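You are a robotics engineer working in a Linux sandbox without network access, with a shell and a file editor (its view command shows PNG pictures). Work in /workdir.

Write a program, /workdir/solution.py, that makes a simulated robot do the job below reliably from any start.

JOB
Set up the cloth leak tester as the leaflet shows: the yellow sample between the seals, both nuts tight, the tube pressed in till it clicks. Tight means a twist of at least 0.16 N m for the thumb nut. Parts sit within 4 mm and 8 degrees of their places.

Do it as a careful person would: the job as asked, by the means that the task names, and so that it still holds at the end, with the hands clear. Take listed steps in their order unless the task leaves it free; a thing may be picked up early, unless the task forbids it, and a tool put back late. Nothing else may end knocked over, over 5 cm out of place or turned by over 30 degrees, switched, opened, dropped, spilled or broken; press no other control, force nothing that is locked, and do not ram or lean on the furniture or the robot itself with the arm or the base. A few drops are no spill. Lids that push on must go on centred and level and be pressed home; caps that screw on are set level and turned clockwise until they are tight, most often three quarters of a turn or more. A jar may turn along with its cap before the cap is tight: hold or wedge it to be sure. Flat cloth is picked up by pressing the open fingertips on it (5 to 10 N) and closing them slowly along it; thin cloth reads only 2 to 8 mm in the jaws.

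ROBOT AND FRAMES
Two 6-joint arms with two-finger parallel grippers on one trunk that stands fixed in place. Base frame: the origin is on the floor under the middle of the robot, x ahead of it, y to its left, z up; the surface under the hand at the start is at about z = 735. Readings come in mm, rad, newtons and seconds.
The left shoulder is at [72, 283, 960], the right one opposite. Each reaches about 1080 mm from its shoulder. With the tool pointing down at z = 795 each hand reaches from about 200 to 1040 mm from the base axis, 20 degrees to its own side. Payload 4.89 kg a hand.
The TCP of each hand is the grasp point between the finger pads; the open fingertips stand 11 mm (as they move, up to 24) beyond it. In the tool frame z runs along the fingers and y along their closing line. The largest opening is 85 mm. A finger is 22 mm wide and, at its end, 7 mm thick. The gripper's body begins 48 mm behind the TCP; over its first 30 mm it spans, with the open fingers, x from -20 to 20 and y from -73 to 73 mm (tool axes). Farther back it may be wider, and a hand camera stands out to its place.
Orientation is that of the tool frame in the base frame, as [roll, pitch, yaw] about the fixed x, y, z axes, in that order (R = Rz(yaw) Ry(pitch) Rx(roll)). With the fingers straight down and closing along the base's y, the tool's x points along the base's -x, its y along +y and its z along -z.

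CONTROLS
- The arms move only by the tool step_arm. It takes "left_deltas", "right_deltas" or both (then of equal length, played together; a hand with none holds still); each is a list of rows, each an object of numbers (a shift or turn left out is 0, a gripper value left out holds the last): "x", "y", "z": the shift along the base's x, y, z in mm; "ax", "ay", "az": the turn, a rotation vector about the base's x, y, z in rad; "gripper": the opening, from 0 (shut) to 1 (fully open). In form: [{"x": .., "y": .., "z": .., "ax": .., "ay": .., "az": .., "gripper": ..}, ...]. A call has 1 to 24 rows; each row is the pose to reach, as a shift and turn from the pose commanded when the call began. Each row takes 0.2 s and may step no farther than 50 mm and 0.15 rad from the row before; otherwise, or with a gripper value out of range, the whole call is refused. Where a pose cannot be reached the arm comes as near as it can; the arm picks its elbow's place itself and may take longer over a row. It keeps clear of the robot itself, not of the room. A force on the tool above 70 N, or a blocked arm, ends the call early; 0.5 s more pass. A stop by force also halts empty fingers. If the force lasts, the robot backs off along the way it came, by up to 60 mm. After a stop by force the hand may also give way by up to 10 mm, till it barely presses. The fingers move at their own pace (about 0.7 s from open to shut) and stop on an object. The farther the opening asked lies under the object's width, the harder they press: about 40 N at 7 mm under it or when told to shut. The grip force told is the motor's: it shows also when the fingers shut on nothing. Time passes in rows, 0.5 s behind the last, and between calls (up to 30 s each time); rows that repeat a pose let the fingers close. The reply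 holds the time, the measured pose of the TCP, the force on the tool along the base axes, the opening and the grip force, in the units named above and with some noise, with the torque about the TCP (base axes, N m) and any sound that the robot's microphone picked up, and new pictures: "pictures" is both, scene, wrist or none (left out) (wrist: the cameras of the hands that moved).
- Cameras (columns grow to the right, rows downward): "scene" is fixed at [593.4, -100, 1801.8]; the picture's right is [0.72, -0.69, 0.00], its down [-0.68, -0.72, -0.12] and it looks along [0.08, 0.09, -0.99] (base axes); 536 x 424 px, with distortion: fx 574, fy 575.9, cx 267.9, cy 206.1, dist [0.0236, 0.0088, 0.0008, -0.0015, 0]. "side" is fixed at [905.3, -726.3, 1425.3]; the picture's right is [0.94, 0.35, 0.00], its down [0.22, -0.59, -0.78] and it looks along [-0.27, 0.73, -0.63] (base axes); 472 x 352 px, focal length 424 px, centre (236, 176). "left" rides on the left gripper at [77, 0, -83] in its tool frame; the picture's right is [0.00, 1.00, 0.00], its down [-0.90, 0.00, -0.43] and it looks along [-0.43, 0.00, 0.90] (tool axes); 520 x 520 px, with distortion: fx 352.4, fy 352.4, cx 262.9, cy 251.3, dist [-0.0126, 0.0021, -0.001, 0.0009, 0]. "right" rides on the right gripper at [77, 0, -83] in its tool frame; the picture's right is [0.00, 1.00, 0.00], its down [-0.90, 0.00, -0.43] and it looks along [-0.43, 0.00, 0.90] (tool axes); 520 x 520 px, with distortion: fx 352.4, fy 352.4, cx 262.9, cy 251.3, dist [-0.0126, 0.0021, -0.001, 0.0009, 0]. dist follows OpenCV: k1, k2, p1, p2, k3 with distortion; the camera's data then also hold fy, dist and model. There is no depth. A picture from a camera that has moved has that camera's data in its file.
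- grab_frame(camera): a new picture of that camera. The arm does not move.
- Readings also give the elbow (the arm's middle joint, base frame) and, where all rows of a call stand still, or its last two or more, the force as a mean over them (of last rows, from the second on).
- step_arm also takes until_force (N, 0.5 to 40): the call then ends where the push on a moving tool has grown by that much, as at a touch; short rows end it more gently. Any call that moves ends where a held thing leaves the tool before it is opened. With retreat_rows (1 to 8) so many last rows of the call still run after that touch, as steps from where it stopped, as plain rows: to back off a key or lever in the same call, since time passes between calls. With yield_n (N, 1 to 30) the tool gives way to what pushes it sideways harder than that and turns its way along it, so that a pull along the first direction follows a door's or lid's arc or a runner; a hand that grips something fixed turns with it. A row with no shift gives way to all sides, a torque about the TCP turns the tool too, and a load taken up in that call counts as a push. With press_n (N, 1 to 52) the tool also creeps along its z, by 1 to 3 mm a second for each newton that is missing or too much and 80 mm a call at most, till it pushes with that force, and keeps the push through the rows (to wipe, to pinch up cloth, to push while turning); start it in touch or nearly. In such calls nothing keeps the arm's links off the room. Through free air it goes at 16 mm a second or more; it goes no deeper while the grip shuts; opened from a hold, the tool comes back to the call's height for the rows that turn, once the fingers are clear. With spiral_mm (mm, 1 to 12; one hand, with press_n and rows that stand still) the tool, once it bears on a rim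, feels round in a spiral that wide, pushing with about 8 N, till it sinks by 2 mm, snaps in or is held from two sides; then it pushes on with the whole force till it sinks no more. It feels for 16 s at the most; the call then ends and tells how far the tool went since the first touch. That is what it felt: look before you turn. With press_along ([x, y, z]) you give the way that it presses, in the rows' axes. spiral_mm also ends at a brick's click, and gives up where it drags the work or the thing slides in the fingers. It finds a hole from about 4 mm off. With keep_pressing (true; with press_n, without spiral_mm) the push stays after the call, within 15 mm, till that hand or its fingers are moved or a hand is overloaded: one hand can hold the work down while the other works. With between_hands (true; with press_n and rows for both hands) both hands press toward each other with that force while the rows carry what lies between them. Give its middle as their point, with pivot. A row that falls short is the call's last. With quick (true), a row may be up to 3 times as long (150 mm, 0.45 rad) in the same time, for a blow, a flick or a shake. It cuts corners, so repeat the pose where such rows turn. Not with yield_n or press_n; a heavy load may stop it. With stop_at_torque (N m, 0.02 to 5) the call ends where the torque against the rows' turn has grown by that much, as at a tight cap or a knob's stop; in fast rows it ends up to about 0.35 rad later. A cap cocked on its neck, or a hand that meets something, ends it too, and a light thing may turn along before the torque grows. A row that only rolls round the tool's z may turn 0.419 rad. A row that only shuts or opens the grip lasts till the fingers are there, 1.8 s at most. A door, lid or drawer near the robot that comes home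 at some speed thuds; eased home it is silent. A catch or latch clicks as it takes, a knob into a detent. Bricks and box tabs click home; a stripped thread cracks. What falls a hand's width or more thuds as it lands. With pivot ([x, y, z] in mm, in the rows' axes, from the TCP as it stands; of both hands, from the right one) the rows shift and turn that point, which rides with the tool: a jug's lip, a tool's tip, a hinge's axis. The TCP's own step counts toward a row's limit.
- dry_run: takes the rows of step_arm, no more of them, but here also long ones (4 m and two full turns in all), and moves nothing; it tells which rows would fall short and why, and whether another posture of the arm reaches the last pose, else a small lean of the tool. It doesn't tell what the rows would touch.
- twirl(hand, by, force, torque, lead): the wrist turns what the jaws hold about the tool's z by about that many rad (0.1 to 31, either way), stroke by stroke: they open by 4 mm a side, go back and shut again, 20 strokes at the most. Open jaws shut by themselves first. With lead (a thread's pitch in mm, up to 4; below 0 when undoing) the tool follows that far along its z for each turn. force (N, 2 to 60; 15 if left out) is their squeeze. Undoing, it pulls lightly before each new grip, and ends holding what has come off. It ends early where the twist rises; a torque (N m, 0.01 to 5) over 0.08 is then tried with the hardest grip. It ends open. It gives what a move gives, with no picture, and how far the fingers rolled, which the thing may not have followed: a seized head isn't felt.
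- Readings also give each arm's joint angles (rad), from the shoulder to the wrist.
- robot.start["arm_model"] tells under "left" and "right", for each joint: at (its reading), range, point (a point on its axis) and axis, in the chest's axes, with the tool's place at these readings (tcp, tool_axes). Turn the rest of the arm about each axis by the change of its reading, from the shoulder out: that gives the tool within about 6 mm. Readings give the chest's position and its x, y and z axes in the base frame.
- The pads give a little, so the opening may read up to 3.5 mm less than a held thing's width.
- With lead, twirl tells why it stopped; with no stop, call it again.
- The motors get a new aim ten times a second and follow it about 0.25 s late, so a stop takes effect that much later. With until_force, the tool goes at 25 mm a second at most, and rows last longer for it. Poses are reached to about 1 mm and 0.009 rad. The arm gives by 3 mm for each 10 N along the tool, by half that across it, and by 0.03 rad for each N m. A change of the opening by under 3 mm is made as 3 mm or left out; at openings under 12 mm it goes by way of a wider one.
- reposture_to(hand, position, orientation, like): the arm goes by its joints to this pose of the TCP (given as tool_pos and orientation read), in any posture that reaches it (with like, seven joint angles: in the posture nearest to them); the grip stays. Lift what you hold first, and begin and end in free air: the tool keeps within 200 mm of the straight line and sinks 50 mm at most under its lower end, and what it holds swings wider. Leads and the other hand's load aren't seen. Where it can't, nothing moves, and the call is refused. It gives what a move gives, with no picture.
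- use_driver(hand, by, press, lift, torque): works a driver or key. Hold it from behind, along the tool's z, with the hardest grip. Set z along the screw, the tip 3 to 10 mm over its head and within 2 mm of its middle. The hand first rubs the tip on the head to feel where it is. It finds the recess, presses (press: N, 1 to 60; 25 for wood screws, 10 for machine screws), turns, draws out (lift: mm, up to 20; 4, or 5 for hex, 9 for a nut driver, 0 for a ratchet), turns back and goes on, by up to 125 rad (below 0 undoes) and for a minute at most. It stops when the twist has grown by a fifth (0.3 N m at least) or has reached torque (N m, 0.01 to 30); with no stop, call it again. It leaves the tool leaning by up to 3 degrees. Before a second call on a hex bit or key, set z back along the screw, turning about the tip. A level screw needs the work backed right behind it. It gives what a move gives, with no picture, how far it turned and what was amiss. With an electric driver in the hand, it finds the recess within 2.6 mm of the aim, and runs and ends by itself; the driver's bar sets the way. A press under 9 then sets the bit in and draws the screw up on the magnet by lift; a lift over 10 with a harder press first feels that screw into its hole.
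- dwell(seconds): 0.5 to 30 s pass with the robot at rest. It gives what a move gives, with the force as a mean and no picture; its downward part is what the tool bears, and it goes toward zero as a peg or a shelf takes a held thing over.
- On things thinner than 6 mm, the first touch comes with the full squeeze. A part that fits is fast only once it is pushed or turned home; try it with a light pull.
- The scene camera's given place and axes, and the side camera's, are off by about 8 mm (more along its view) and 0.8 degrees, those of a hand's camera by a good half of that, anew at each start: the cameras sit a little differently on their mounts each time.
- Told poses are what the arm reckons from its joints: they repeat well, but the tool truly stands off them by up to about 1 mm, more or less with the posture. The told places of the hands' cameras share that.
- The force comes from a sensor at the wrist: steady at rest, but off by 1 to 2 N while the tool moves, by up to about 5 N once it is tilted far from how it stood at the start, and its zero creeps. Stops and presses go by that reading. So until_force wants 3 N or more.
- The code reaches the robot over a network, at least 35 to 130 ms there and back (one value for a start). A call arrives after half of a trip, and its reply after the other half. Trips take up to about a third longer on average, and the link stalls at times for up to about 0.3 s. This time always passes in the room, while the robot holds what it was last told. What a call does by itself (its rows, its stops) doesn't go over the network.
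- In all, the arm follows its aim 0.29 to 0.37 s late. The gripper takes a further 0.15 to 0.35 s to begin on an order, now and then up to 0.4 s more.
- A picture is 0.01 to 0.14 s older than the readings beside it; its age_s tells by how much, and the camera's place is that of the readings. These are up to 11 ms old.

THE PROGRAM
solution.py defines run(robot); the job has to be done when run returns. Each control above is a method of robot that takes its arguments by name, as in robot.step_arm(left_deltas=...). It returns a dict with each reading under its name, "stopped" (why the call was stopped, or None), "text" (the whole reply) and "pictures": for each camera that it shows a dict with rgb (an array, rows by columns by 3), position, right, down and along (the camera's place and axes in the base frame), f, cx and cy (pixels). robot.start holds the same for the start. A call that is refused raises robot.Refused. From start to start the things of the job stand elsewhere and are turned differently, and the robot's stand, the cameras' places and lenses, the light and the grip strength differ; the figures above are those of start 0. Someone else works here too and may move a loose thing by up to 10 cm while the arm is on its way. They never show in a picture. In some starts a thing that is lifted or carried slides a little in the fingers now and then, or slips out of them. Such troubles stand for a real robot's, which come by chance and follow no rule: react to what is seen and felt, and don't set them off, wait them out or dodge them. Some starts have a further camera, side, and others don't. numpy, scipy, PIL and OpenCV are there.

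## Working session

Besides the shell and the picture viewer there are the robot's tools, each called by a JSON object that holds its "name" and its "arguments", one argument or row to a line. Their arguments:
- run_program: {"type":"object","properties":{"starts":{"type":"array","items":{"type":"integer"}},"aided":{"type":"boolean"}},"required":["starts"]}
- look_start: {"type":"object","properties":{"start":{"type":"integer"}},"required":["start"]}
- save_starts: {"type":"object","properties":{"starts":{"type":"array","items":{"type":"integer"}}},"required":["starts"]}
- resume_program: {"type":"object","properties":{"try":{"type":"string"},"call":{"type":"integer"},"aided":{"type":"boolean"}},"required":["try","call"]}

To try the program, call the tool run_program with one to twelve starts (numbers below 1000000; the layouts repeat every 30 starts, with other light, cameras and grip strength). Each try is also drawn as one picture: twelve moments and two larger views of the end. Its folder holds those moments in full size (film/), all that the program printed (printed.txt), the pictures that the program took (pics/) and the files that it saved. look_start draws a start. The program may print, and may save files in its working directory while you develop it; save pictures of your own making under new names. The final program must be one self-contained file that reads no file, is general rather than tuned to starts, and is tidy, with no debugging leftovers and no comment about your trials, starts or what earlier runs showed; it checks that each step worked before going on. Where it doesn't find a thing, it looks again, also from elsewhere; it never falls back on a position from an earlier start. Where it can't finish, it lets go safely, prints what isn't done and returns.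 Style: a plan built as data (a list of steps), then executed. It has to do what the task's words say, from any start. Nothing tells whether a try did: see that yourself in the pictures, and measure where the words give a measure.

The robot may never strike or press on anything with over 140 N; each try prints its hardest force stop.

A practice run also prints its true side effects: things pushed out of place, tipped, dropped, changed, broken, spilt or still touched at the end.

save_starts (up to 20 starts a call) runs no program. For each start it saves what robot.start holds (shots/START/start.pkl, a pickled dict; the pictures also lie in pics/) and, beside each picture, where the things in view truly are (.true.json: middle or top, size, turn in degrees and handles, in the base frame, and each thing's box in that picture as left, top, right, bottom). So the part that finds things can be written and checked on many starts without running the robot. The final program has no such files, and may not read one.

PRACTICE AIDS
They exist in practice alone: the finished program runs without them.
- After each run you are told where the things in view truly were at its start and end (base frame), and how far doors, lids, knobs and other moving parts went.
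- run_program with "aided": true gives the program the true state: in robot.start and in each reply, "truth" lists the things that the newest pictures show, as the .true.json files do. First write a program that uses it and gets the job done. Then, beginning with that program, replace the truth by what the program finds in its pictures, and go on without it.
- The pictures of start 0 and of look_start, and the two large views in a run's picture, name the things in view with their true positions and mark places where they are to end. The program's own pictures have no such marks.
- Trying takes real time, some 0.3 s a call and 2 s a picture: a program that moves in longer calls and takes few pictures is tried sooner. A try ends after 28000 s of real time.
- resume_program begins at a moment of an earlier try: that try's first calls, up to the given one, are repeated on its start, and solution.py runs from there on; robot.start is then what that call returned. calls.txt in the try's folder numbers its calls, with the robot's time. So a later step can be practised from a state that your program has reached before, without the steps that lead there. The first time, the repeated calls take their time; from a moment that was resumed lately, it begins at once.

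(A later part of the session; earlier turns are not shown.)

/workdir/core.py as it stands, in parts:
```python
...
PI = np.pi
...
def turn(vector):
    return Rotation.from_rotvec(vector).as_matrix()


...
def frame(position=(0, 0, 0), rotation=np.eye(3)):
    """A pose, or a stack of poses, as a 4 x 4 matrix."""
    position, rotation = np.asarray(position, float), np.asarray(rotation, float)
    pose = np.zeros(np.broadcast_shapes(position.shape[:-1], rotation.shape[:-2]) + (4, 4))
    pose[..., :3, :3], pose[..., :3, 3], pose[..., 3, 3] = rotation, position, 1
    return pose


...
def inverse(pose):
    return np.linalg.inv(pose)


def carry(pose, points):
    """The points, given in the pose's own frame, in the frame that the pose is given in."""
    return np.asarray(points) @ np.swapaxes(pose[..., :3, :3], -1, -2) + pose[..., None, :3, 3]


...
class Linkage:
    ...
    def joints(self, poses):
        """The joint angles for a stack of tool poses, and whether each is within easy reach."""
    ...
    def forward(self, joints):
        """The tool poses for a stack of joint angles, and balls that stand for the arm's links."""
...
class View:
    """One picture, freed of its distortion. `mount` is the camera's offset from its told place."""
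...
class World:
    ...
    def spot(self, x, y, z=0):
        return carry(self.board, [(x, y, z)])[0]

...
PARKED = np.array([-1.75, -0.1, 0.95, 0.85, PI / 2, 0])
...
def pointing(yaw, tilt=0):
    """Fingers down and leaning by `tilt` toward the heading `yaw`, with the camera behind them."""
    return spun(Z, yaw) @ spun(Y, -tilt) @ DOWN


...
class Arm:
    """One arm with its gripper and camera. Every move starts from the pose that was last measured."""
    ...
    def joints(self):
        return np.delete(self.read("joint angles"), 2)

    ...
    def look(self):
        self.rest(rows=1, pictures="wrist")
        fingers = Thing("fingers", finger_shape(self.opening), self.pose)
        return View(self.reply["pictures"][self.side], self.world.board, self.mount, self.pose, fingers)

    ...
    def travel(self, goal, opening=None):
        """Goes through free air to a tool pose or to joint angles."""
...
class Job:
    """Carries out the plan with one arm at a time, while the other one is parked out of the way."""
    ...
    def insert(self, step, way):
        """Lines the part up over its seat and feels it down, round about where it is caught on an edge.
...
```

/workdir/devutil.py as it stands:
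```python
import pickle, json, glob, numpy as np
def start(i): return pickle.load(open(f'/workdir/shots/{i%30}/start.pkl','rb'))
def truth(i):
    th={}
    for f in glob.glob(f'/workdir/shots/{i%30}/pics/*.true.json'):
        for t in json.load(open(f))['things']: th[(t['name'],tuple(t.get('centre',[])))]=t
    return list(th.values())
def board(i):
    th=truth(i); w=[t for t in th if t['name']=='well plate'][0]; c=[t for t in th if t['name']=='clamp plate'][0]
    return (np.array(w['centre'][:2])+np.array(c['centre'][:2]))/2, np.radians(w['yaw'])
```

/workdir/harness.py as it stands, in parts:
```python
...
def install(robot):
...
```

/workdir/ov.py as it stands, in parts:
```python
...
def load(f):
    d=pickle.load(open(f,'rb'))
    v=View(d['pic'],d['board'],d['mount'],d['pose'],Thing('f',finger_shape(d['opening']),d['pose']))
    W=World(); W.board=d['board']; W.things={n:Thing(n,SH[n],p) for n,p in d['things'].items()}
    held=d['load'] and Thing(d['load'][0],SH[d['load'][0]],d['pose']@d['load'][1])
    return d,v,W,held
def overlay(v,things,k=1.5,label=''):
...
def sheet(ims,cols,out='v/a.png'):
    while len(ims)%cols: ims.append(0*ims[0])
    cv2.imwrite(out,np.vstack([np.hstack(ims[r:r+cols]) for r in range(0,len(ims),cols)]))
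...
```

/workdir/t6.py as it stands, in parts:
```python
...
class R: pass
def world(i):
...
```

{"name": "run_program", "arguments": {
  "starts": [48,51,55,33,39,46],
  "aided": true
}}

```text
start 48: the program ran to its end; ended at 4455 s after 1084 calls; force stops 0; side effects: tester upper was dropped, not set down; picture: runs/015_start48/film.png
truly, at the start (base frame, mm): drip cup middle [431.0, -21.0, 769.0], turned -143.0 degrees; leg sleeve middle [595.0, 243.0, 744.0], turned 55.0 degrees; leg sleeve middle [676.0, -174.0, 773.0], turned -86.0 degrees; well plate middle [647.0, -18.0, 769.0], turned -45.0 degrees; seal ring middle [771.0, 7.0, 757.0], turned -45.0 degrees; seal ring middle [711.0, 67.0, 757.0], turned -45.0 degrees; cloth sample hoop middle [651.0, 127.0, 758.0], turned -45.0 degrees; clamp plate middle [972.0, -343.0, 766.0], turned -45.0 degrees; funnel middle [1119.0, -330.0, 776.0], turned 127.0 degrees; thumb nut middle [837.0, -368.0, 753.0], turned -132.0 degrees; thumb nut middle [902.0, -428.0, 753.0], turned -45.0 degrees; sight tube middle [1008.0, -223.0, 821.0], turned -45.0 degrees; tester base middle [824.0, -166.0, 807.0], turned -45.0 degrees; grey work board middle [810.0, -180.0, 753.0], turned -45.0 degrees
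truly, at the end (base frame, mm): drip cup middle [826.0, -166.0, 785.0], turned -172.0 degrees; leg sleeve middle [866.0, -207.0, 789.0], turned -9.0 degrees; leg sleeve middle [784.0, -125.0, 789.0], turned -95.0 degrees; well plate middle [824.0, -166.0, 832.0], turned -45.0 degrees; seal ring middle [825.0, -165.0, 843.0], turned -66.0 degrees; seal ring middle [825.0, -165.0, 828.0], turned -72.0 degrees; cloth sample hoop middle [825.0, -165.0, 835.0], turned -116.0 degrees; clamp plate middle [747.0, -286.0, 758.0], turned -60.0 degrees; funnel middle [1119.0, -329.0, 776.0], turned 127.0 degrees; thumb nut middle [837.0, -368.0, 753.0], turned -132.0 degrees; thumb nut middle [902.0, -428.0, 753.0], turned -45.0 degrees; sight tube middle [1008.0, -223.0, 821.0], turned -45.0 degrees
truly, parts that move: door turns from 0 (shut) to 100 (open) degrees: 0 at the start, 0 to 0 on the way, 0 at the end
t168 the sleeve 1 slipped out of the fingers; trying again
t330 the well plate slipped out of the fingers; trying again
t724 the clamp plate slipped out of the fingers; trying again
t1404 the clamp plate is not between the fingers; trying again
t2078 the clamp plate slipped out of the fingers; trying again
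t2447 the clamp plate slipped out of the fingers; trying again
t2736 the clamp plate slipped out of the fingers; trying again
t2993 the clamp plate is nowhere to be seen; trying again
t3253 the clamp plate is nowhere to be seen; trying again
t3509 the clamp plate is nowhere to be seen; trying again
t3804 the clamp plate is not where it was; trying again
t4435 the clamp plate is not where it was; leaving it at that
t4450 Not done: put the clamp plate, put the nut 1, tighten the nut 1, put the nut 2, tighten the nut 2, tighten the nut 1, put the tube, press the tube, put the funnel

start 51: the program ran to its end; ended at 1130 s after 304 calls; force stops 0; side effects: none; picture: runs/015_start51/film.png
truly, at the start (base frame, mm): drip cup middle [252.0, 134.0, 769.0], turned 110.0 degrees; leg sleeve middle [277.0, 257.0, 773.0], turned -156.0 degrees; leg sleeve middle [357.0, 31.0, 773.0], turned 123.0 degrees; well plate middle [395.0, 130.0, 769.0], turned -90.0 degrees; seal ring middle [500.0, 60.0, 757.0], turned -90.0 degrees; seal ring middle [500.0, 145.0, 757.0], turned -90.0 degrees; cloth sample hoop middle [500.0, 230.0, 758.0], turned -90.0 degrees; clamp plate middle [395.0, -330.0, 766.0], turned -90.0 degrees; funnel middle [542.0, -400.0, 776.0], turned 63.0 degrees; thumb nut middle [285.0, -270.0, 753.0], turned -90.0 degrees; thumb nut middle [285.0, -340.0, 753.0], turned -90.0 degrees; sight tube middle [505.0, -270.0, 821.0], turned -90.0 degrees; tester leaflet middle [670.0, -100.0, 868.0], turned -90.0 degrees; tester base middle [415.0, -100.0, 807.0], turned -90.0 degrees; grey work board middle [395.0, -100.0, 753.0], turned -90.0 degrees
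truly, at the end (base frame, mm): drip cup middle [414.0, -101.0, 785.0], turned 94.0 degrees; leg sleeve middle [415.0, -158.0, 789.0], turned -172.0 degrees; leg sleeve middle [415.0, -42.0, 789.0], turned 121.0 degrees; well plate middle [415.0, -99.0, 832.0], turned -90.0 degrees; seal ring middle [416.0, -99.0, 828.0], turned -119.0 degrees; seal ring middle [415.0, -101.0, 843.0], turned -119.0 degrees; cloth sample hoop middle [415.0, -99.0, 835.0], turned -165.0 degrees; clamp plate middle [414.0, -101.0, 858.0], turned -90.0 degrees; funnel middle [414.0, -100.0, 1013.0], turned 78.0 degrees; thumb nut middle [415.0, -42.0, 862.0], turned 109.0 degrees; thumb nut middle [415.0, -158.0, 862.0], turned 92.0 degrees; sight tube middle [414.0, -101.0, 930.0], turned -38.0 degrees; tester base middle [415.0, -100.0, 807.0], turned -90.0 degrees

start 55: the program ran to its end; ended at 789 s after 245 calls; force stops 0; side effects: none; picture: runs/015_start55/film.png
truly, at the start (base frame, mm): drip cup middle [591.0, 78.0, 769.0], turned 101.0 degrees; leg sleeve middle [735.0, -62.0, 773.0], turned -117.0 degrees; leg sleeve middle [706.0, 3.0, 773.0], turned -148.0 degrees; well plate middle [612.0, 230.0, 769.0], turned -45.0 degrees; seal ring middle [735.0, 255.0, 757.0], turned -45.0 degrees; seal ring middle [675.0, 315.0, 757.0], turned -45.0 degrees; cloth sample hoop middle [615.0, 375.0, 758.0], turned -45.0 degrees; clamp plate middle [937.0, -95.0, 766.0], turned -45.0 degrees; funnel middle [1061.0, -73.0, 776.0], turned 30.0 degrees; thumb nut middle [793.0, -136.0, 753.0], turned -9.0 degrees; thumb nut middle [852.0, -185.0, 753.0], turned -72.0 degrees; sight tube middle [972.0, 25.0, 821.0], turned -45.0 degrees; tester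 leaflet middle [951.0, 285.0, 868.0], turned -45.0 degrees
truly, at the end (base frame, mm): drip cup middle [789.0, 82.0, 785.0], turned 131.0 degrees; leg sleeve middle [830.0, 41.0, 789.0], turned 171.0 degrees; leg sleeve middle [747.0, 123.0, 789.0], turned -103.0 degrees; well plate middle [789.0, 81.0, 832.0], turned -45.0 degrees; seal ring middle [790.0, 81.0, 828.0], turned -135.0 degrees; seal ring middle [790.0, 80.0, 843.0], turned -75.0 degrees; cloth sample hoop middle [789.0, 81.0, 835.0], turned -150.0 degrees; clamp plate middle [789.0, 81.0, 859.0], turned -45.0 degrees; funnel middle [1061.0, -73.0, 776.0], turned 30.0 degrees; thumb nut middle [748.0, 122.0, 862.0], turned 175.0 degrees; thumb nut middle [829.0, 40.0, 870.0], turned -147.0 degrees; sight tube middle [972.0, 25.0, 821.0], turned -45.0 degrees
t266 the arm was stopped on its way: stopped in row 12 (left hand): the arm was blocked (forearm on something outside); the commanded pose is now the measured one; trying again
t424 the seal 2 slipped out of the fingers; trying again
t754 the hand cannot get over the nut 2; trying again
t759 the hand cannot get over the nut 2; trying again
t762 the hand cannot get over the nut 2; trying again
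t765 the hand cannot get over the nut 2; trying again
t768 the hand cannot get over the nut 2; trying again
t771 the hand cannot get over the nut 2; trying again
t774 the hand cannot get over the nut 2; trying again
t776 the hand cannot get over the nut 2; trying again
t779 the hand cannot get over the nut 2; trying again
t782 the hand cannot get over the nut 2; leaving it at that
t784 Not done: tighten the nut 2, tighten the nut 1, put the tube, press the tube, put the funnel

start 33: the program ran to its end; ended at 1164 s after 317 calls; force stops 0; side effects: none; picture: runs/015_start33/film.png
truly, at the start (base frame, mm): drip cup middle [712.0, -70.0, 769.0], turned -52.0 degrees; leg sleeve middle [581.0, 101.0, 773.0], turned -7.0 degrees; leg sleeve middle [518.0, 64.0, 773.0], turned -116.0 degrees; well plate middle [647.0, 124.0, 769.0], turned -45.0 degrees; seal ring middle [771.0, 148.0, 757.0], turned -45.0 degrees; seal ring middle [711.0, 209.0, 757.0], turned -45.0 degrees; cloth sample hoop middle [651.0, 269.0, 758.0], turned -45.0 degrees; clamp plate middle [972.0, -202.0, 766.0], turned -45.0 degrees; funnel middle [923.0, -352.0, 776.0], turned -52.0 degrees; thumb nut middle [834.0, -238.0, 753.0], turned 87.0 degrees; thumb nut middle [902.0, -286.0, 753.0], turned -45.0 degrees; sight tube middle [1008.0, -81.0, 821.0], turned -45.0 degrees; grey work board middle [810.0, -39.0, 753.0], turned -45.0 degrees; tester base middle [824.0, -25.0, 807.0], turned -45.0 degrees
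truly, at the end (base frame, mm): drip cup middle [824.0, -25.0, 785.0], turned -21.0 degrees; leg sleeve middle [864.0, -66.0, 789.0], turned 22.0 degrees; leg sleeve middle [783.0, 16.0, 789.0], turned -84.0 degrees; well plate middle [824.0, -25.0, 832.0], turned -45.0 degrees; seal ring middle [824.0, -24.0, 828.0], turned -74.0 degrees; seal ring middle [824.0, -25.0, 843.0], turned -30.0 degrees; cloth sample hoop middle [825.0, -25.0, 835.0], turned -15.0 degrees; clamp plate middle [824.0, -24.0, 858.0], turned -45.0 degrees; funnel middle [824.0, -24.0, 1013.0], turned -52.0 degrees; thumb nut middle [865.0, -66.0, 862.0], turned -89.0 degrees; thumb nut middle [783.0, 16.0, 862.0], turned 153.0 degrees; sight tube middle [824.0, -24.0, 930.0], turned -60.0 degrees
truly, parts that move: door lever turns from 0 (shut) to 40 (open) degrees: -0 at the start, -0 to -0 on the way, -0 at the end
t311 the arm was stopped on its way: stopped in row 14 (left hand): the arm was blocked (hand on something outside); the commanded pose is now the measured one; trying again
t539 the clamp plate does not sit where it should; trying again

start 39: the program ran to its end; ended at 976 s after 258 calls; force stops 0; side effects: none; picture: runs/015_start39/film.png
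truly, at the start (base frame, mm): drip cup middle [657.0, -260.0, 769.0], turned -23.0 degrees; leg sleeve middle [738.0, -287.0, 773.0], turned 160.0 degrees; leg sleeve middle [535.0, -134.0, 773.0], turned -5.0 degrees; well plate middle [647.0, -18.0, 769.0], turned -45.0 degrees; seal ring middle [771.0, 7.0, 757.0], turned -45.0 degrees; seal ring middle [711.0, 67.0, 757.0], turned -45.0 degrees; cloth sample hoop middle [651.0, 127.0, 758.0], turned -45.0 degrees; clamp plate middle [972.0, -343.0, 766.0], turned -45.0 degrees; funnel middle [1114.0, -307.0, 776.0], turned 70.0 degrees; thumb nut middle [842.0, -368.0, 753.0], turned -66.0 degrees; thumb nut middle [902.0, -411.0, 753.0], turned -134.0 degrees; sight tube middle [1008.0, -223.0, 821.0], turned -45.0 degrees; tester base middle [824.0, -166.0, 807.0], turned -45.0 degrees; grey work board middle [810.0, -180.0, 753.0], turned -45.0 degrees
truly, at the end (base frame, mm): drip cup middle [824.0, -166.0, 785.0], turned 22.0 degrees; leg sleeve middle [865.0, -208.0, 789.0], turned -155.0 degrees; leg sleeve middle [783.0, -125.0, 789.0], turned -51.0 degrees; well plate middle [824.0, -166.0, 832.0], turned -45.0 degrees; seal ring middle [825.0, -167.0, 843.0], turned -75.0 degrees; seal ring middle [825.0, -166.0, 828.0], turned -76.0 degrees; cloth sample hoop middle [824.0, -167.0, 835.0], turned -120.0 degrees; clamp plate middle [824.0, -167.0, 858.0], turned -45.0 degrees; funnel middle [824.0, -167.0, 1013.0], turned 25.0 degrees; thumb nut middle [783.0, -125.0, 862.0], turned 146.0 degrees; thumb nut middle [865.0, -208.0, 862.0], turned 63.0 degrees; sight tube middle [824.0, -167.0, 930.0], turned -75.0 degrees
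truly, parts that move: door lever turns from 0 (shut) to 40 (open) degrees: -0 at the start, -0 to -0 on the way, -0 at the end; door turns from 0 (shut) to 100 (open) degrees: 0 at the start, 0 to 0 on the way, 0 at the end

start 46: the program ran to its end; ended at 992 s after 268 calls; force stops 0; side effects: none; picture: runs/015_start46/film.png
truly, at the start (base frame, mm): drip cup middle [309.0, -190.0, 769.0], turned 75.0 degrees; leg sleeve middle [291.0, -408.0, 773.0], turned 122.0 degrees; leg sleeve middle [349.0, -444.0, 773.0], turned 92.0 degrees; well plate middle [445.0, -270.0, 769.0], turned -90.0 degrees; seal ring middle [550.0, -340.0, 757.0], turned -90.0 degrees; seal ring middle [550.0, -255.0, 757.0], turned -90.0 degrees; cloth sample hoop middle [550.0, -170.0, 758.0], turned -90.0 degrees; clamp plate middle [445.0, -730.0, 766.0], turned -90.0 degrees; funnel middle [586.0, -807.0, 776.0], turned 165.0 degrees; thumb nut middle [364.0, -660.0, 753.0], turned -94.0 degrees; thumb nut middle [348.0, -751.0, 753.0], turned 116.0 degrees; sight tube middle [555.0, -670.0, 821.0], turned -90.0 degrees
truly, at the end (base frame, mm): drip cup middle [465.0, -500.0, 785.0], turned 60.0 degrees; leg sleeve middle [465.0, -442.0, 789.0], turned 92.0 degrees; well plate middle [465.0, -500.0, 832.0], turned -90.0 degrees; seal ring middle [466.0, -500.0, 843.0], turned -121.0 degrees; seal ring middle [467.0, -500.0, 828.0], turned -119.0 degrees; cloth sample hoop middle [466.0, -500.0, 835.0], turned -166.0 degrees; clamp plate middle [465.0, -500.0, 858.0], turned -90.0 degrees; funnel middle [467.0, -500.0, 1013.0], turned -135.0 degrees; thumb nut middle [465.0, -442.0, 862.0], turned 149.0 degrees; thumb nut middle [465.0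, -558.0, 862.0], turned -28.0 degrees; sight tube middle [465.0, -500.0, 930.0], turned -60.0 degrees
truly, parts that move: door turns from 0 (shut) to 100 (open) degrees: 0 at the start, 0 to 0 on the way, 0 at the end
```

```bash
cd /workdir; grep -B9 -A6 "arm was blocked (fore" runs/015_start55/log.txt | grep -v "fit\[" | cut -c1-220 | head -30; echo; grep -B12 -A3 "arm was blocked (hand" runs/015_start33/log.txt | grep -v "fit\[" | cut -c1-220 | head -24
```

```text
86 t249 w489 10r   d [ 0.   0.  62.5] err [ 0.2  0.1 -0.1] z 896.2 F [ 0.   0.4 -1. ] w 69.9 0.1  
87 t250 w491 1r {'pictures': 'wrist'}  d [0. 0. 0.] err [ 0.   0.  -0.1] z 896.1 F [ 0.   0.2 -0.8] w 69.9 0.1  
   seated well plate 0.83 [0.3 0.5]
===== carry_out put seal 1
  -- swap
88 t255 w495 21r  g85 d [ -41.2 -716.4  309.8] err [-0.3  0.1  0.2] z 1206.1 F [ 0.1  0.6 -0.3] w 85.3 0.1  
89 t259 w498 20r  g85 d [-618.3 -155.4  193.4] err [ 0.5 -0.  -0.5] z 1399.0 F [-0.2 -0.1 -0.7] w 85.3 0.0  
90L t263 w501 17r  g85 d [ 563.1 -211.6 -132.8] err [-216.9  204.9   69.8] z 1336.7 F [0.  0.2 0.5] w 85.3 0.1 STOP row 12 (left hand): the arm was blocked (forearm on something outside) the left forearm leant on somethi
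  -- swap
91L t266 w503 12r  g85 d [-346.3    7.    62.8] err [ 0.2 -0.4  0.5] z 1400.0 F [0.  0.6 0.6] w 85.3 0.0  stops so far: 1
!!! the arm was stopped on its way: stopped in row 12 (left hand): the arm was blocked (forearm on something outside); the commanded pose is now the measured one; trying again
  -- recover
92 t268 w504 3r  g85 d [0. 0. 0.] err [-0.1  0.1  0. ] z 1398.8 F [ 0.2  0.5 -0.5] w 85.3 0.0  stops so far: 1
===== carry_out put seal 1
93 t273 w508 23r  g85 d [ 714.2  318.1 -222.5] err [-0.4  0.3  0.1] z 1176.4 F [ 0.4 -0.6 -0.3] w 85.3 0.0  stops so far: 1
94 t278 w512 23r  g85 d [-116.   718.6 -305.1] err [ 0.6 -0.8 -0.1] z 871.2 F [ 0.3  0.  -0.2] w 85.3 0.1  stops so far: 1
95 t279 w513 1r {'pictures': 'wrist'}  d [0. 0. 0.] err [0.1 0.  0.1] z 871.3 F [ 0.3  0.  -0.1] w 85.3 0.0  stops so far: 1

   lowered to [ 1.36  0.47 70.85]
102 t290 w614 3r  g70 d [0. 0. 0.] err [0. 0. 0.] z 834.5 F [-0.3 -0.2  0.3] w 70.6 0.1  
103 t293 w616 10r   d [ 0.   0.  62.5] err [-0.2 -0.1 -0.3] z 896.7 F [-0.5 -0.2 -0.3] w 70.6 0.1  
104 t294 w617 1r {'pictures': 'wrist'}  d [0. 0. 0.] err [ 0.   0.  -0.2] z 896.5 F [-0.2 -0.4 -0.3] w 70.6 0.1  
   seated well plate 0.81 [0.2 0.2]
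===== carry_out put seal 1
  -- swap
105 t299 w621 19r  g85 d [-102.8 -642.7  296.8] err [ 0.3 -0.3  0. ] z 1193.3 F [-0.1  0.1 -0.1] w 85.0 0.0  
106 t303 w625 19r  g85 d [-593.5 -121.7  206.2] err [-0.   0.8  0.8] z 1400.3 F [-0.1 -0.6 -0.5] w 85.0 0.0  
107L t307 w628 19r  g85 d [ 579.1 -341.1  -78.6] err [-169.2  255.3   44.1] z 1365.0 F [-0.1 -0.8 -0.4] w 85.0 0.1 STOP row 14 (left hand): the arm was blocked (hand on something outside) the left wrist leant on somethin
  -- swap
108L t311 w630 14r  g85 d [-410.5   85.9   34.4] err [-0.9 -0.1  0.1] z 1399.5 F [ 0.5 -0.3  0.4] w 85.0 0.1  hardest press of base, trunk or arm so far: 37 N | stops so far: 1
!!! the arm was stopped on its way: stopped in row 14 (left hand): the arm was blocked (hand on something outside); the commanded pose is now the measured one; trying again
  -- recover
109 t312 w633 3r  g85 d [0. 0. 0.] err [0. 0. 0.] z 1399.6 F [-0.2 -0.2  0. ] w 85.0 0.1  hardest press of base, trunk or arm so far: 37 N | stops so far: 1
===== carry_out put seal 1
```

View /workdir/runs/015_start55/film.png

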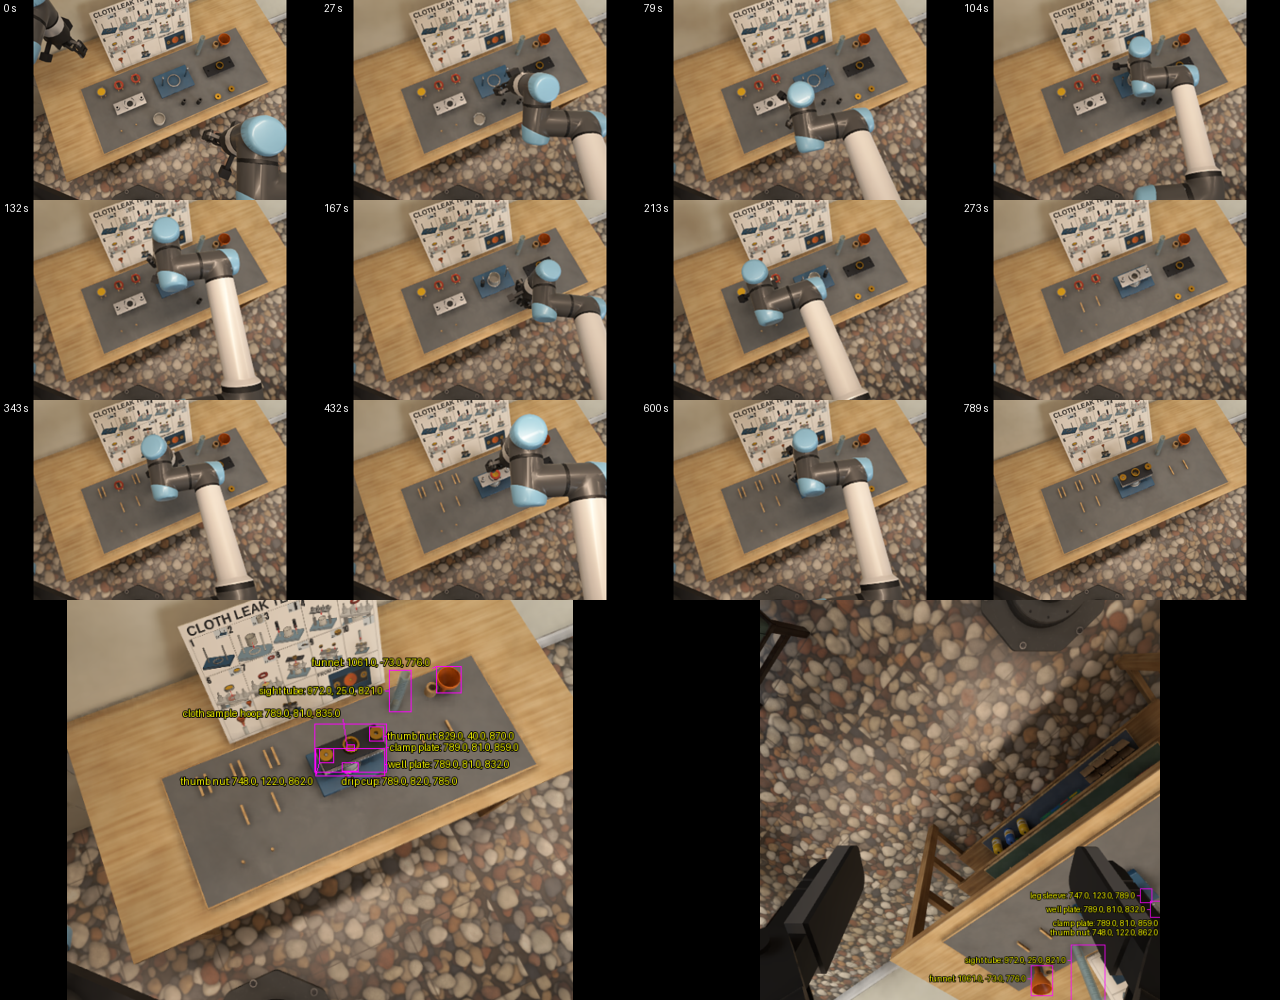

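```bash
cd /workdir && grep -h "leant on" runs/015_start55/log.txt runs/015_start33/log.txt | cut -c190-600; head -3 runs/015_start55/log.txt | cut -c1-200; head -3 runs/015_start33/log.txt | cut -c1-200; cat > t12.py <<'EOF'
from core import *
import t6, devutil as D
np.set_printoptions(suppress=True,precision=0,linewidth=200)
for i,d in((25,np.array([563.1-216.9,-211.6+204.9,-132.8+69.8])),(3,np.array([579.1-169.2,-341.1+255.3,-78.6+44.1]))):
    r=t6.R(); r.start=D.start(i); W=t6.world(i); B=Arm(r,'left',W)
    T,c,rad=B.linkage.forward(PARKED[None]); p=T[0,:3,3]
    print(i,'parked',p,'board',carry(inverse(W.board),[p]),'blocked',p+d,'board',carry(inverse(W.board),[p+d]))
    j,ok=B.linkage.joints(frame(p+d,T[0,:3,:3])[None]); T,c,rad=B.linkage.forward(j)
    print(c[0][[4,5,8,9,10,11,12]]); print(carry(inverse(W.board),c[0])[[4,5,8,9,10,11,12]])
    for n,pic in r.start['pictures'].items(): print(n,np.array(pic['position']))
EOF
python3 t12.py; ls shots/25/pics shots/3/pics
```

```text
e left forearm leant on something, up to 23 N | stops so far: 1
he left wrist leant on something, up to 39 N | hardest press of base, trunk or arm so far: 37 N | stops so far: 1
1L t7 w5 23r   d [-534.6  343.5  370.4] err [ 0.2 -0.2  0.2] z 1399.7 F [ 0.1  0.3 -0.3] w 85.3 0.0  
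  -- survey
2 t10 w7 14r  g85 d [-75.7 414.4  55.9] err [-0.2  0.1  0.3] z 1114.9 F [ 0.5 -0.5 -0.2] w 85.3 0.0  
1L t5 w6 13r   d [-38.3 447.4 169.9] err [-0.2  0.2 -0.2] z 1246.1 F [-0.1 -0.3  0.2] w 85.0 0.1  
2L t8 w7 13r   d [-357.1  145.6  153.3] err [ 0.6 -0.3  0.1] z 1399.5 F [0.1 0.  0.7] w 85.0 0.1  
  -- survey
25 parked [ 129.  790. 1400.] board [[-967.   55.  654.]] blocked [ 475.  784. 1337.] board [[-718.  295.  591.]]
[[ 118.  504. 1373.]
 [ 274.  729. 1542.]
 [ 173.  582. 1432.]
 [ 298.  785. 1579.]
 [ 365.  739. 1579.]
 [ 412.  692. 1579.]
 [ 444.  739. 1579.]]
[[-773. -156.  627.]
 [-821.  114.  796.]
 [-790.  -62.  686.]
 [-844.  171.  833.]
 [-764.  185.  833.]
 [-698.  185.  833.]
 [-708.  241.  833.]]
scene [ 377.    4. 1782.]
right [ 466. -140. 1172.]
left [ 514.  470. 1076.]
side [ 820. -866. 1800.]
3 parked [ 129.  790. 1399.] board [[-1068.   105.   654.]] blocked [ 539.  704. 1365.] board [[-717.  334.  619.]]
[[ 155.  514. 1363.]
 [ 335.  691. 1564.]
 [ 218.  576. 1433.]
 [ 365.  738. 1607.]
 [ 422.  680. 1607.]
 [ 459.  626. 1607.]
 [ 500.  666. 1607.]]
[[-854.  -72.  618.]
 [-852.  180.  818.]
 [-853.   16.  687.]
 [-864.  235.  862.]
 [-783.  235.  862.]
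 [-718.  222.  862.]
 [-717.  279.  862.]]
scene [ 411.    4. 1723.]
right [ 595. -330. 1176.]
left [ 536.  233. 1179.]
side [ 986. -541. 1628.]
shots/25/pics:
000_left.json
000_left.png
000_left.true.json
000_right.json
000_right.png
000_right.true.json
000_scene.json
000_scene.png
000_scene.true.json
000_side.json
000_side.png
000_side.true.json

shots/3/pics:
000_left.json
000_left.png
000_left.true.json
000_right.json
000_right.png
000_right.true.json
000_scene.json
000_scene.png
000_scene.true.json
000_side.json
000_side.png
000_side.true.json
```

```bash
cd /workdir && ls runs/015_start55/pics | head -6; ls runs/015_start55/film | head -30 | tr '\n' ' '; python3 - <<'EOF'
import cv2,glob,numpy as np
fs=['shots/25/pics/000_side.png','shots/3/pics/000_side.png','shots/25/pics/000_scene.png','shots/3/pics/000_scene.png','shots/25/pics/000_left.png','shots/3/pics/000_left.png']
ims=[cv2.resize(cv2.imread(f),(500,390)) for f in fs]
cv2.imwrite('v/a.png',np.vstack([np.hstack(ims[0::2]),np.hstack(ims[1::2])]))
EOF
```

```text
000_left.json
000_left.png
000_right.json
000_right.png
000_scene.json
000_scene.png
00_0s.png 01_27s.png 02_79s.png 03_104s.png 04_132s.png 05_167s.png 06_213s.png 07_273s.png 08_343s.png 09_432s.png 10_600s.png 11_789s.png 
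```

View /workdir/v/a.png

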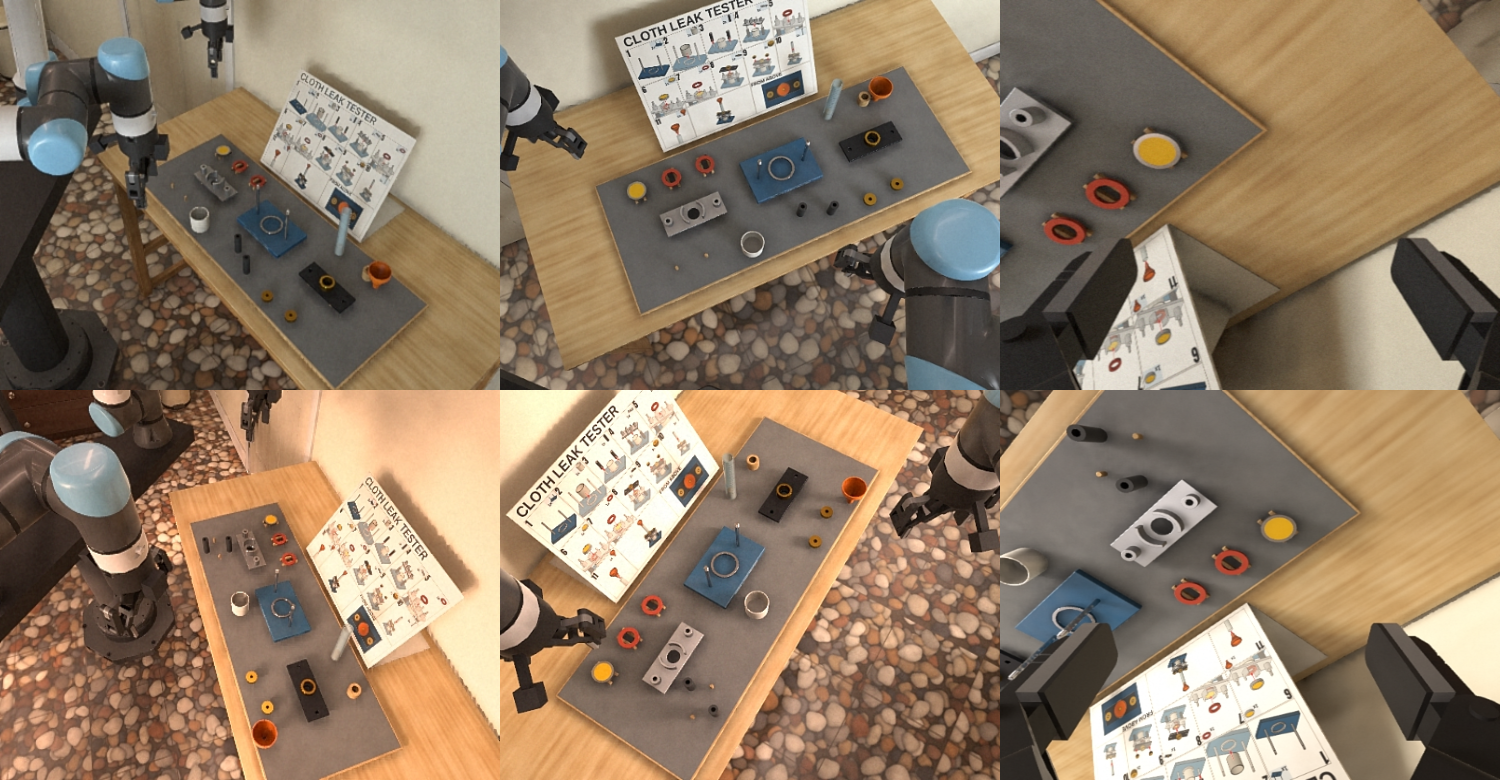

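```bash
cd /workdir && cat > t13.py <<'EOF'
from core import *
import t6, devutil as D, ov, sys
ims=[];info=[]
for i in range(30):
    s=D.start(i); o,a=D.board(i); B=frame((*o,745.5),turn(a*Z))
    rb=carry(inverse(B),[(0,0,0)])[0]
    info.append(f'{i}:({rb[0]:.0f},{rb[1]:.0f},{90+np.degrees(a):.0f})')
    if 'side' in s['pictures'] and (len(sys.argv)<2 or str(i) in sys.argv[1:]):
        v=View(s['pictures']['side']); im=np.clip(v.image[:,:,::-1],0,255).astype(np.uint8).copy()
        k=0.8 if len(sys.argv)<2 else 1.5
        im=cv2.resize(im,(int(472*k),int(352*k))); cv2.putText(im,str(i),(3,14),0,.5,(0,255,255),1); ims.append(im)
print('robot in board frame',' '.join(info))
ov.sheet(ims,5 if len(sys.argv)<2 else 2)
EOF
python3 t13.py
```

```text
robot in board frame 0:(-550,-495,45) 1:(-550,-445,0) 2:(-650,-495,45) 3:(-600,-545,45) 4:(-100,-495,0) 5:(-650,-495,45) 6:(-500,-495,0) 7:(-700,-445,45) 8:(-500,-495,0) 9:(-700,-445,45) 10:(-650,-445,45) 11:(-550,-445,0) 12:(-700,-495,45) 13:(-650,-445,45) 14:(-550,-495,45) 15:(-550,-445,0) 16:(-500,-445,0) 17:(-550,-445,0) 18:(-700,-445,45) 19:(-600,-495,45) 20:(-650,-445,45) 21:(-100,-395,0) 22:(-600,-445,45) 23:(-650,-445,45) 24:(-600,-445,45) 25:(-500,-595,45) 26:(-500,-495,0) 27:(-500,-495,0) 28:(-600,-495,45) 29:(-700,-445,45)
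```

View /workdir/v/a.png

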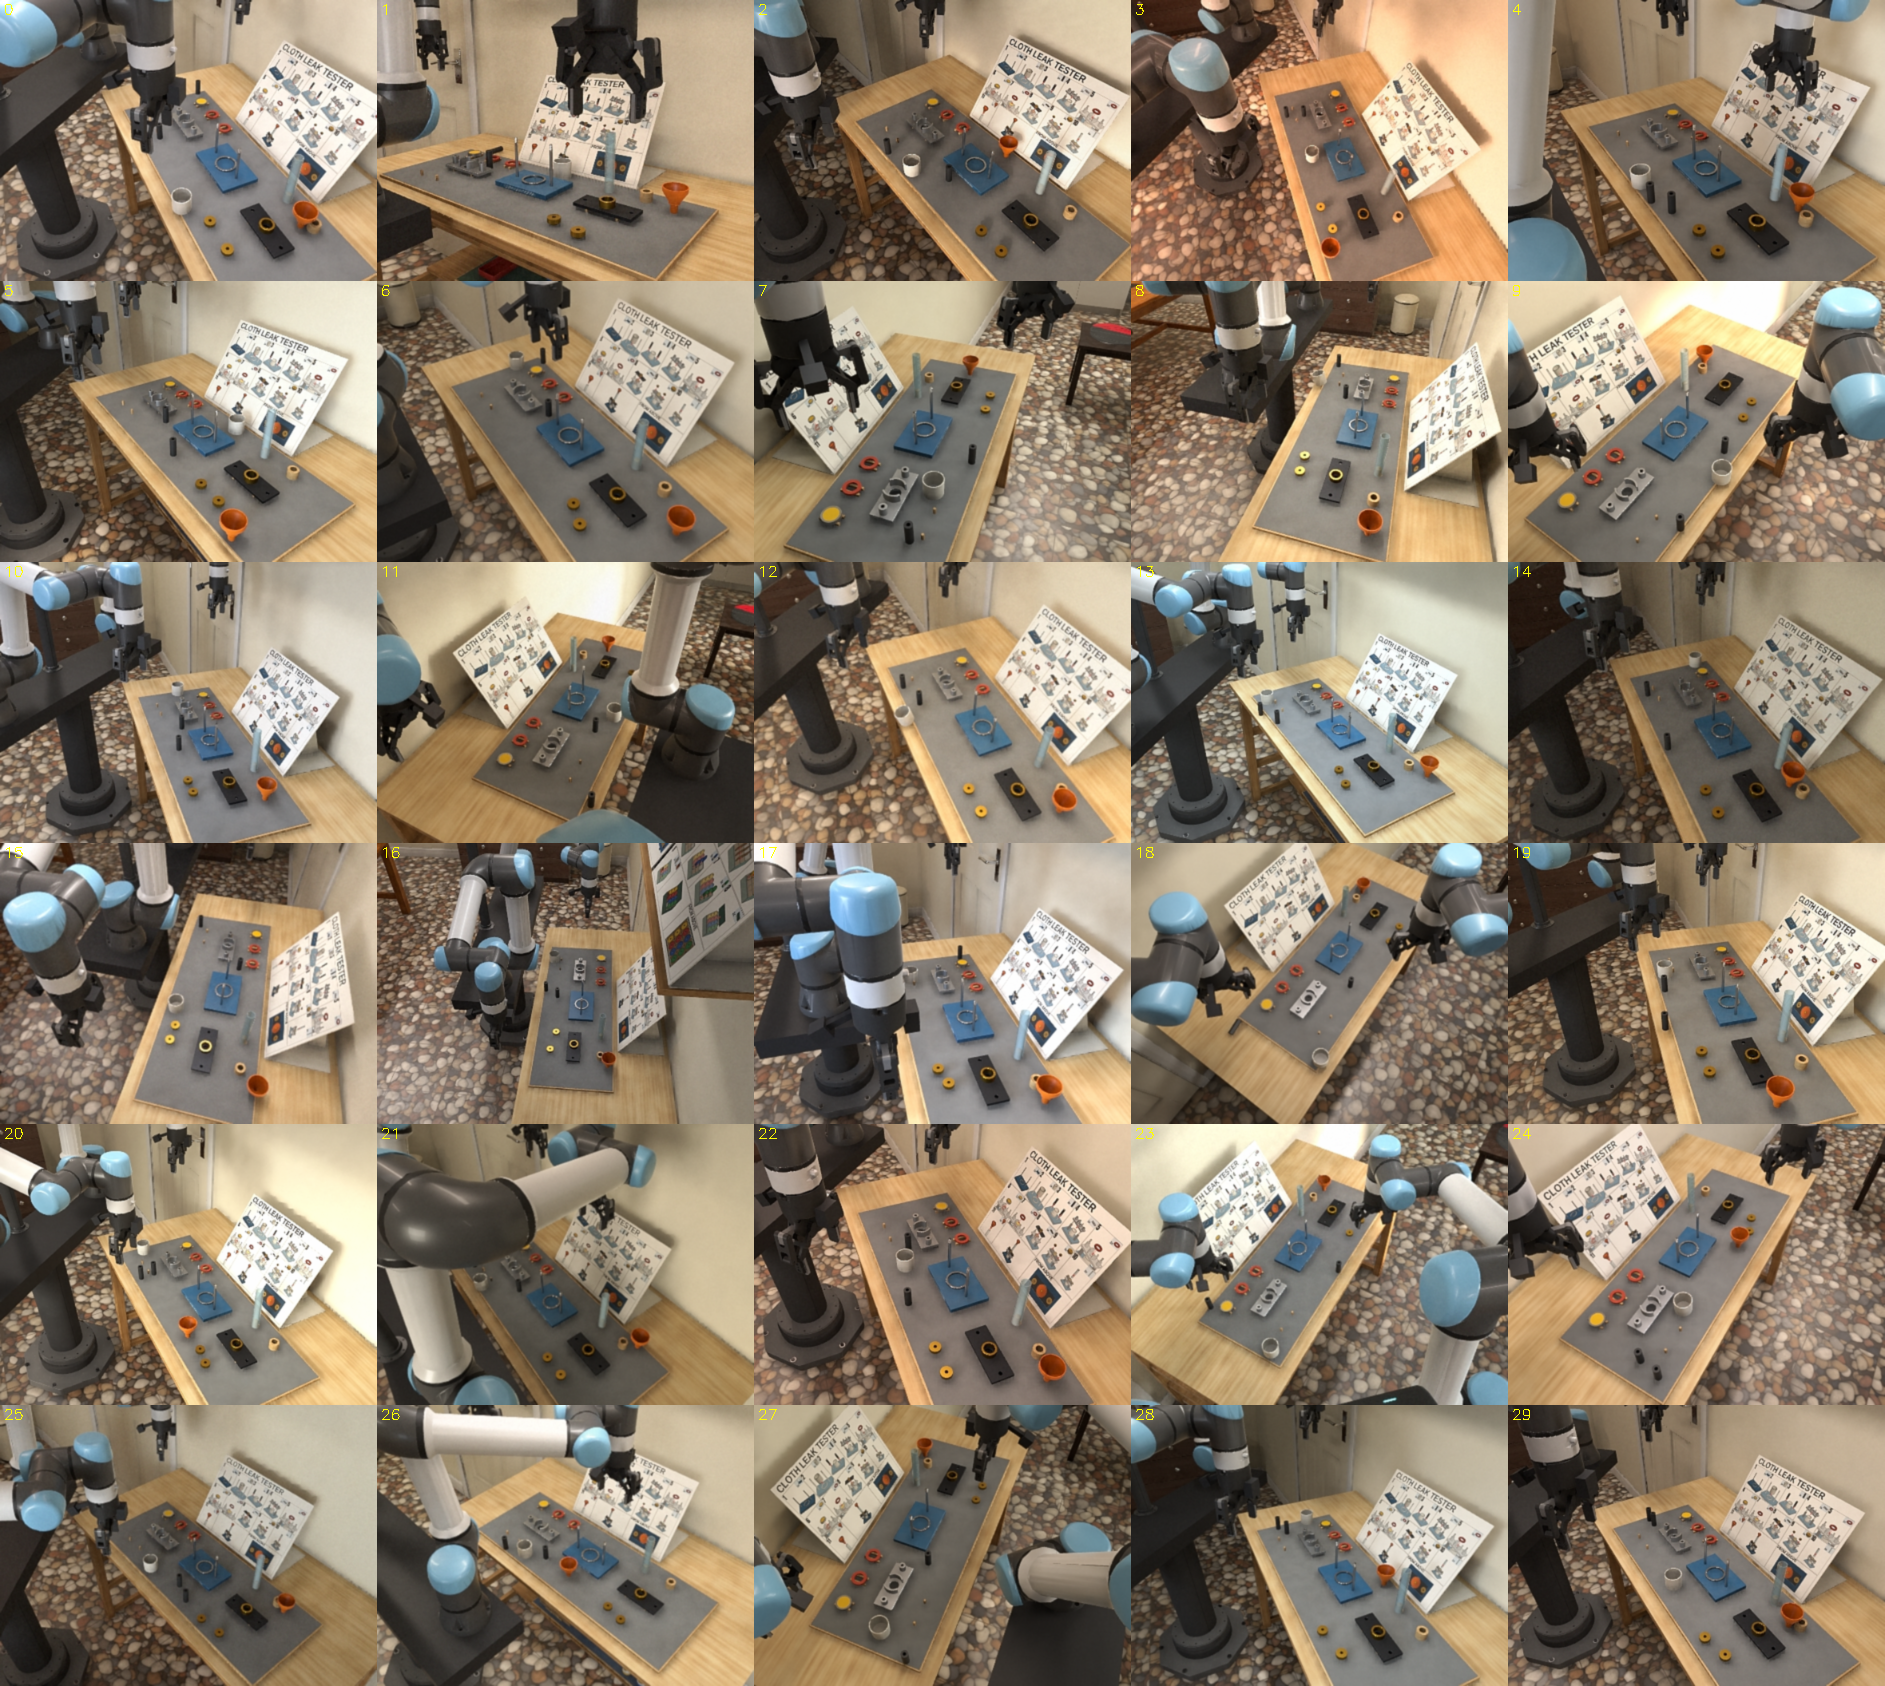

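```bash
cd /workdir && cp solution.py dev_solution.py && cat > solution.py <<'EOF'
import sys; sys.path.insert(0,'/workdir')
import core, harness, pickle
from core import *
def run(robot):
    import devutil as D
    spy=harness.install(robot); job=Job(spy); W=job.world
    o,a=D.board(3); W.board[:]=frame((*o,745.5),turn(a*Z))
    for arm,poses in ((job.arm,[((-150,-330,430),0.0),((-150,-330,430),0.7),((100,-450,430),0.5),((100,-450,430),-0.4),((100,-450,430),-1.2)]),
                      (job.idle,[((-650,-30,430),-0.6),((-650,-30,430),0.3),((-650,-30,430),1.2)])):
        for p,yaw in poses:
            for tilt in (1.9,1.7,1.5,1.3,1.1,0.9):
                T=frame(W.spot(*p),pointing(a+PI/2+yaw,tilt)[:3,:3]); j,ok=arm.linkage.joints(T[None])
                if ok[0]: break
            print(arm.side,p,yaw,tilt,ok)
            if ok[0]:
                try: arm.travel(j[0]); arm.look()
                except Trouble as e: print(e)
EOF
python3 t13.py 16 8 1 13 > /dev/null
```

```text
(no output)
```

{"name": "run_program", "arguments": {
  "starts": [33],
  "aided": true
}}

```text
start 33: the program ran to its end; ended at 60 s after 20 calls; force stops 0; side effects: none; picture: runs/016_start33/film.png
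truly, at the start (base frame, mm): drip cup middle [712.0, -70.0, 769.0], turned -52.0 degrees; leg sleeve middle [581.0, 101.0, 773.0], turned -7.0 degrees; leg sleeve middle [518.0, 64.0, 773.0], turned -116.0 degrees; well plate middle [647.0, 124.0, 769.0], turned -45.0 degrees; seal ring middle [771.0, 148.0, 757.0], turned -45.0 degrees; seal ring middle [711.0, 209.0, 757.0], turned -45.0 degrees; cloth sample hoop middle [651.0, 269.0, 758.0], turned -45.0 degrees; clamp plate middle [972.0, -202.0, 766.0], turned -45.0 degrees; funnel middle [923.0, -352.0, 776.0], turned -52.0 degrees; thumb nut middle [834.0, -238.0, 753.0], turned 87.0 degrees; thumb nut middle [902.0, -286.0, 753.0], turned -45.0 degrees; sight tube middle [1008.0, -81.0, 821.0], turned -45.0 degrees; grey work board middle [810.0, -39.0, 753.0], turned -45.0 degrees; tester base middle [824.0, -25.0, 807.0], turned -45.0 degrees
truly, at the end (base frame, mm): drip cup middle [712.0, -70.0, 769.0], turned -52.0 degrees; leg sleeve middle [581.0, 101.0, 773.0], turned -7.0 degrees; leg sleeve middle [518.0, 64.0, 773.0], turned -116.0 degrees; well plate middle [647.0, 124.0, 769.0], turned -45.0 degrees; seal ring middle [771.0, 148.0, 757.0], turned -45.0 degrees; seal ring middle [711.0, 209.0, 757.0], turned -45.0 degrees; cloth sample hoop middle [651.0, 269.0, 758.0], turned -45.0 degrees; clamp plate middle [972.0, -202.0, 766.0], turned -45.0 degrees; funnel middle [923.0, -352.0, 776.0], turned -52.0 degrees; thumb nut middle [834.0, -238.0, 753.0], turned 87.0 degrees; thumb nut middle [902.0, -286.0, 753.0], turned -45.0 degrees; sight tube middle [1008.0, -81.0, 821.0], turned -45.0 degrees
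right (-150, -330, 430) 0.0 1.7 [ True]
right (-150, -330, 430) 0.7 1.1 [ True]
right (100, -450, 430) 0.5 1.9 [ True]
right (100, -450, 430) -0.4 1.3 [ True]
right (100, -450, 430) -1.2 1.9 [ True]
left (-650, -30, 430) -0.6 1.3 [ True]
left (-650, -30, 430) 0.3 1.1 [ True]
the arm was stopped on its way: the arm fell short
left (-650, -30, 430) 1.2 1.9 [ True]
the arm was stopped on its way: the arm fell short
```

```bash
cd /workdir && cp dev_solution.py solution.py; cut -c1-170 runs/016_start33/log.txt | tail -9; python3 - <<'EOF'
import glob,ov,cv2
ims=[]
for f in sorted(glob.glob('runs/016_start33/v*.pkl')):
    d,v,W,_=ov.load(f); ims.append(ov.overlay(v,[],1,f[-8:-4]))
ov.sheet(ims,3)
EOF
```

```text
12 t38 w25 1r {'pictures': 'wrist'}  d [0. 0. 0.] err [ 0.   0.  -0.1] z 1175.0 F [-0.1  0.3 -1.5] w 85.0 0.1  
13 t41 w27 13r   d [ 0.2 -0.1  0.5] err [ 0.2  0.1 -0.1] z 1175.4 F [-0.8 -1.9 -0.3] w 85.0 0.1  
14 t42 w28 1r {'pictures': 'wrist'}  d [0. 0. 0.] err [-0.1  0.1  0. ] z 1175.4 F [-0.6 -2.  -0.5] w 85.0 0.0  
15L t46 w30 15r   d [-165.   152.    99.1] err [-0.   0.  -0.3] z 1175.2 F [0.7 1.  1.2] w 85.0 0.0  
16L t47 w31 1r {'pictures': 'wrist'}  d [0. 0. 0.] err [0.1 0.  0. ] z 1175.2 F [1.  0.8 1.2] w 85.0 0.1  
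17L t50 w32 14r   d [-31.1  50.2   0.3] err [ -5.6   6.8 -16.1] z 1159.4 F [ 1.8 -0.3  0.3] w 85.0 0.1  left hand out of reach, approached as far as the arm can: row 12 (
18L t54 w35 18r   d [-10.5   1.6 -61.9] err [ 0.1 -0.7  0. ] z 1097.5 F [ 2.1 -0.8  0.1] w 85.0 0.0  
19L t58 w37 17r   d [-21.4   4.4  17.2] err [-0.4  0.6 -0.2] z 1114.5 F [ 3.  -1.3 -0.4] w 85.0 0.0  
20L t60 w39 17r   d [ 37.8 -12.7  61. ] err [-32.    9.4 -40.2] z 1135.3 F [ 3.  -1.1 -0.9] w 85.0 0.0  left hand out of reach, approached as far as the arm can: row 6 (r
```

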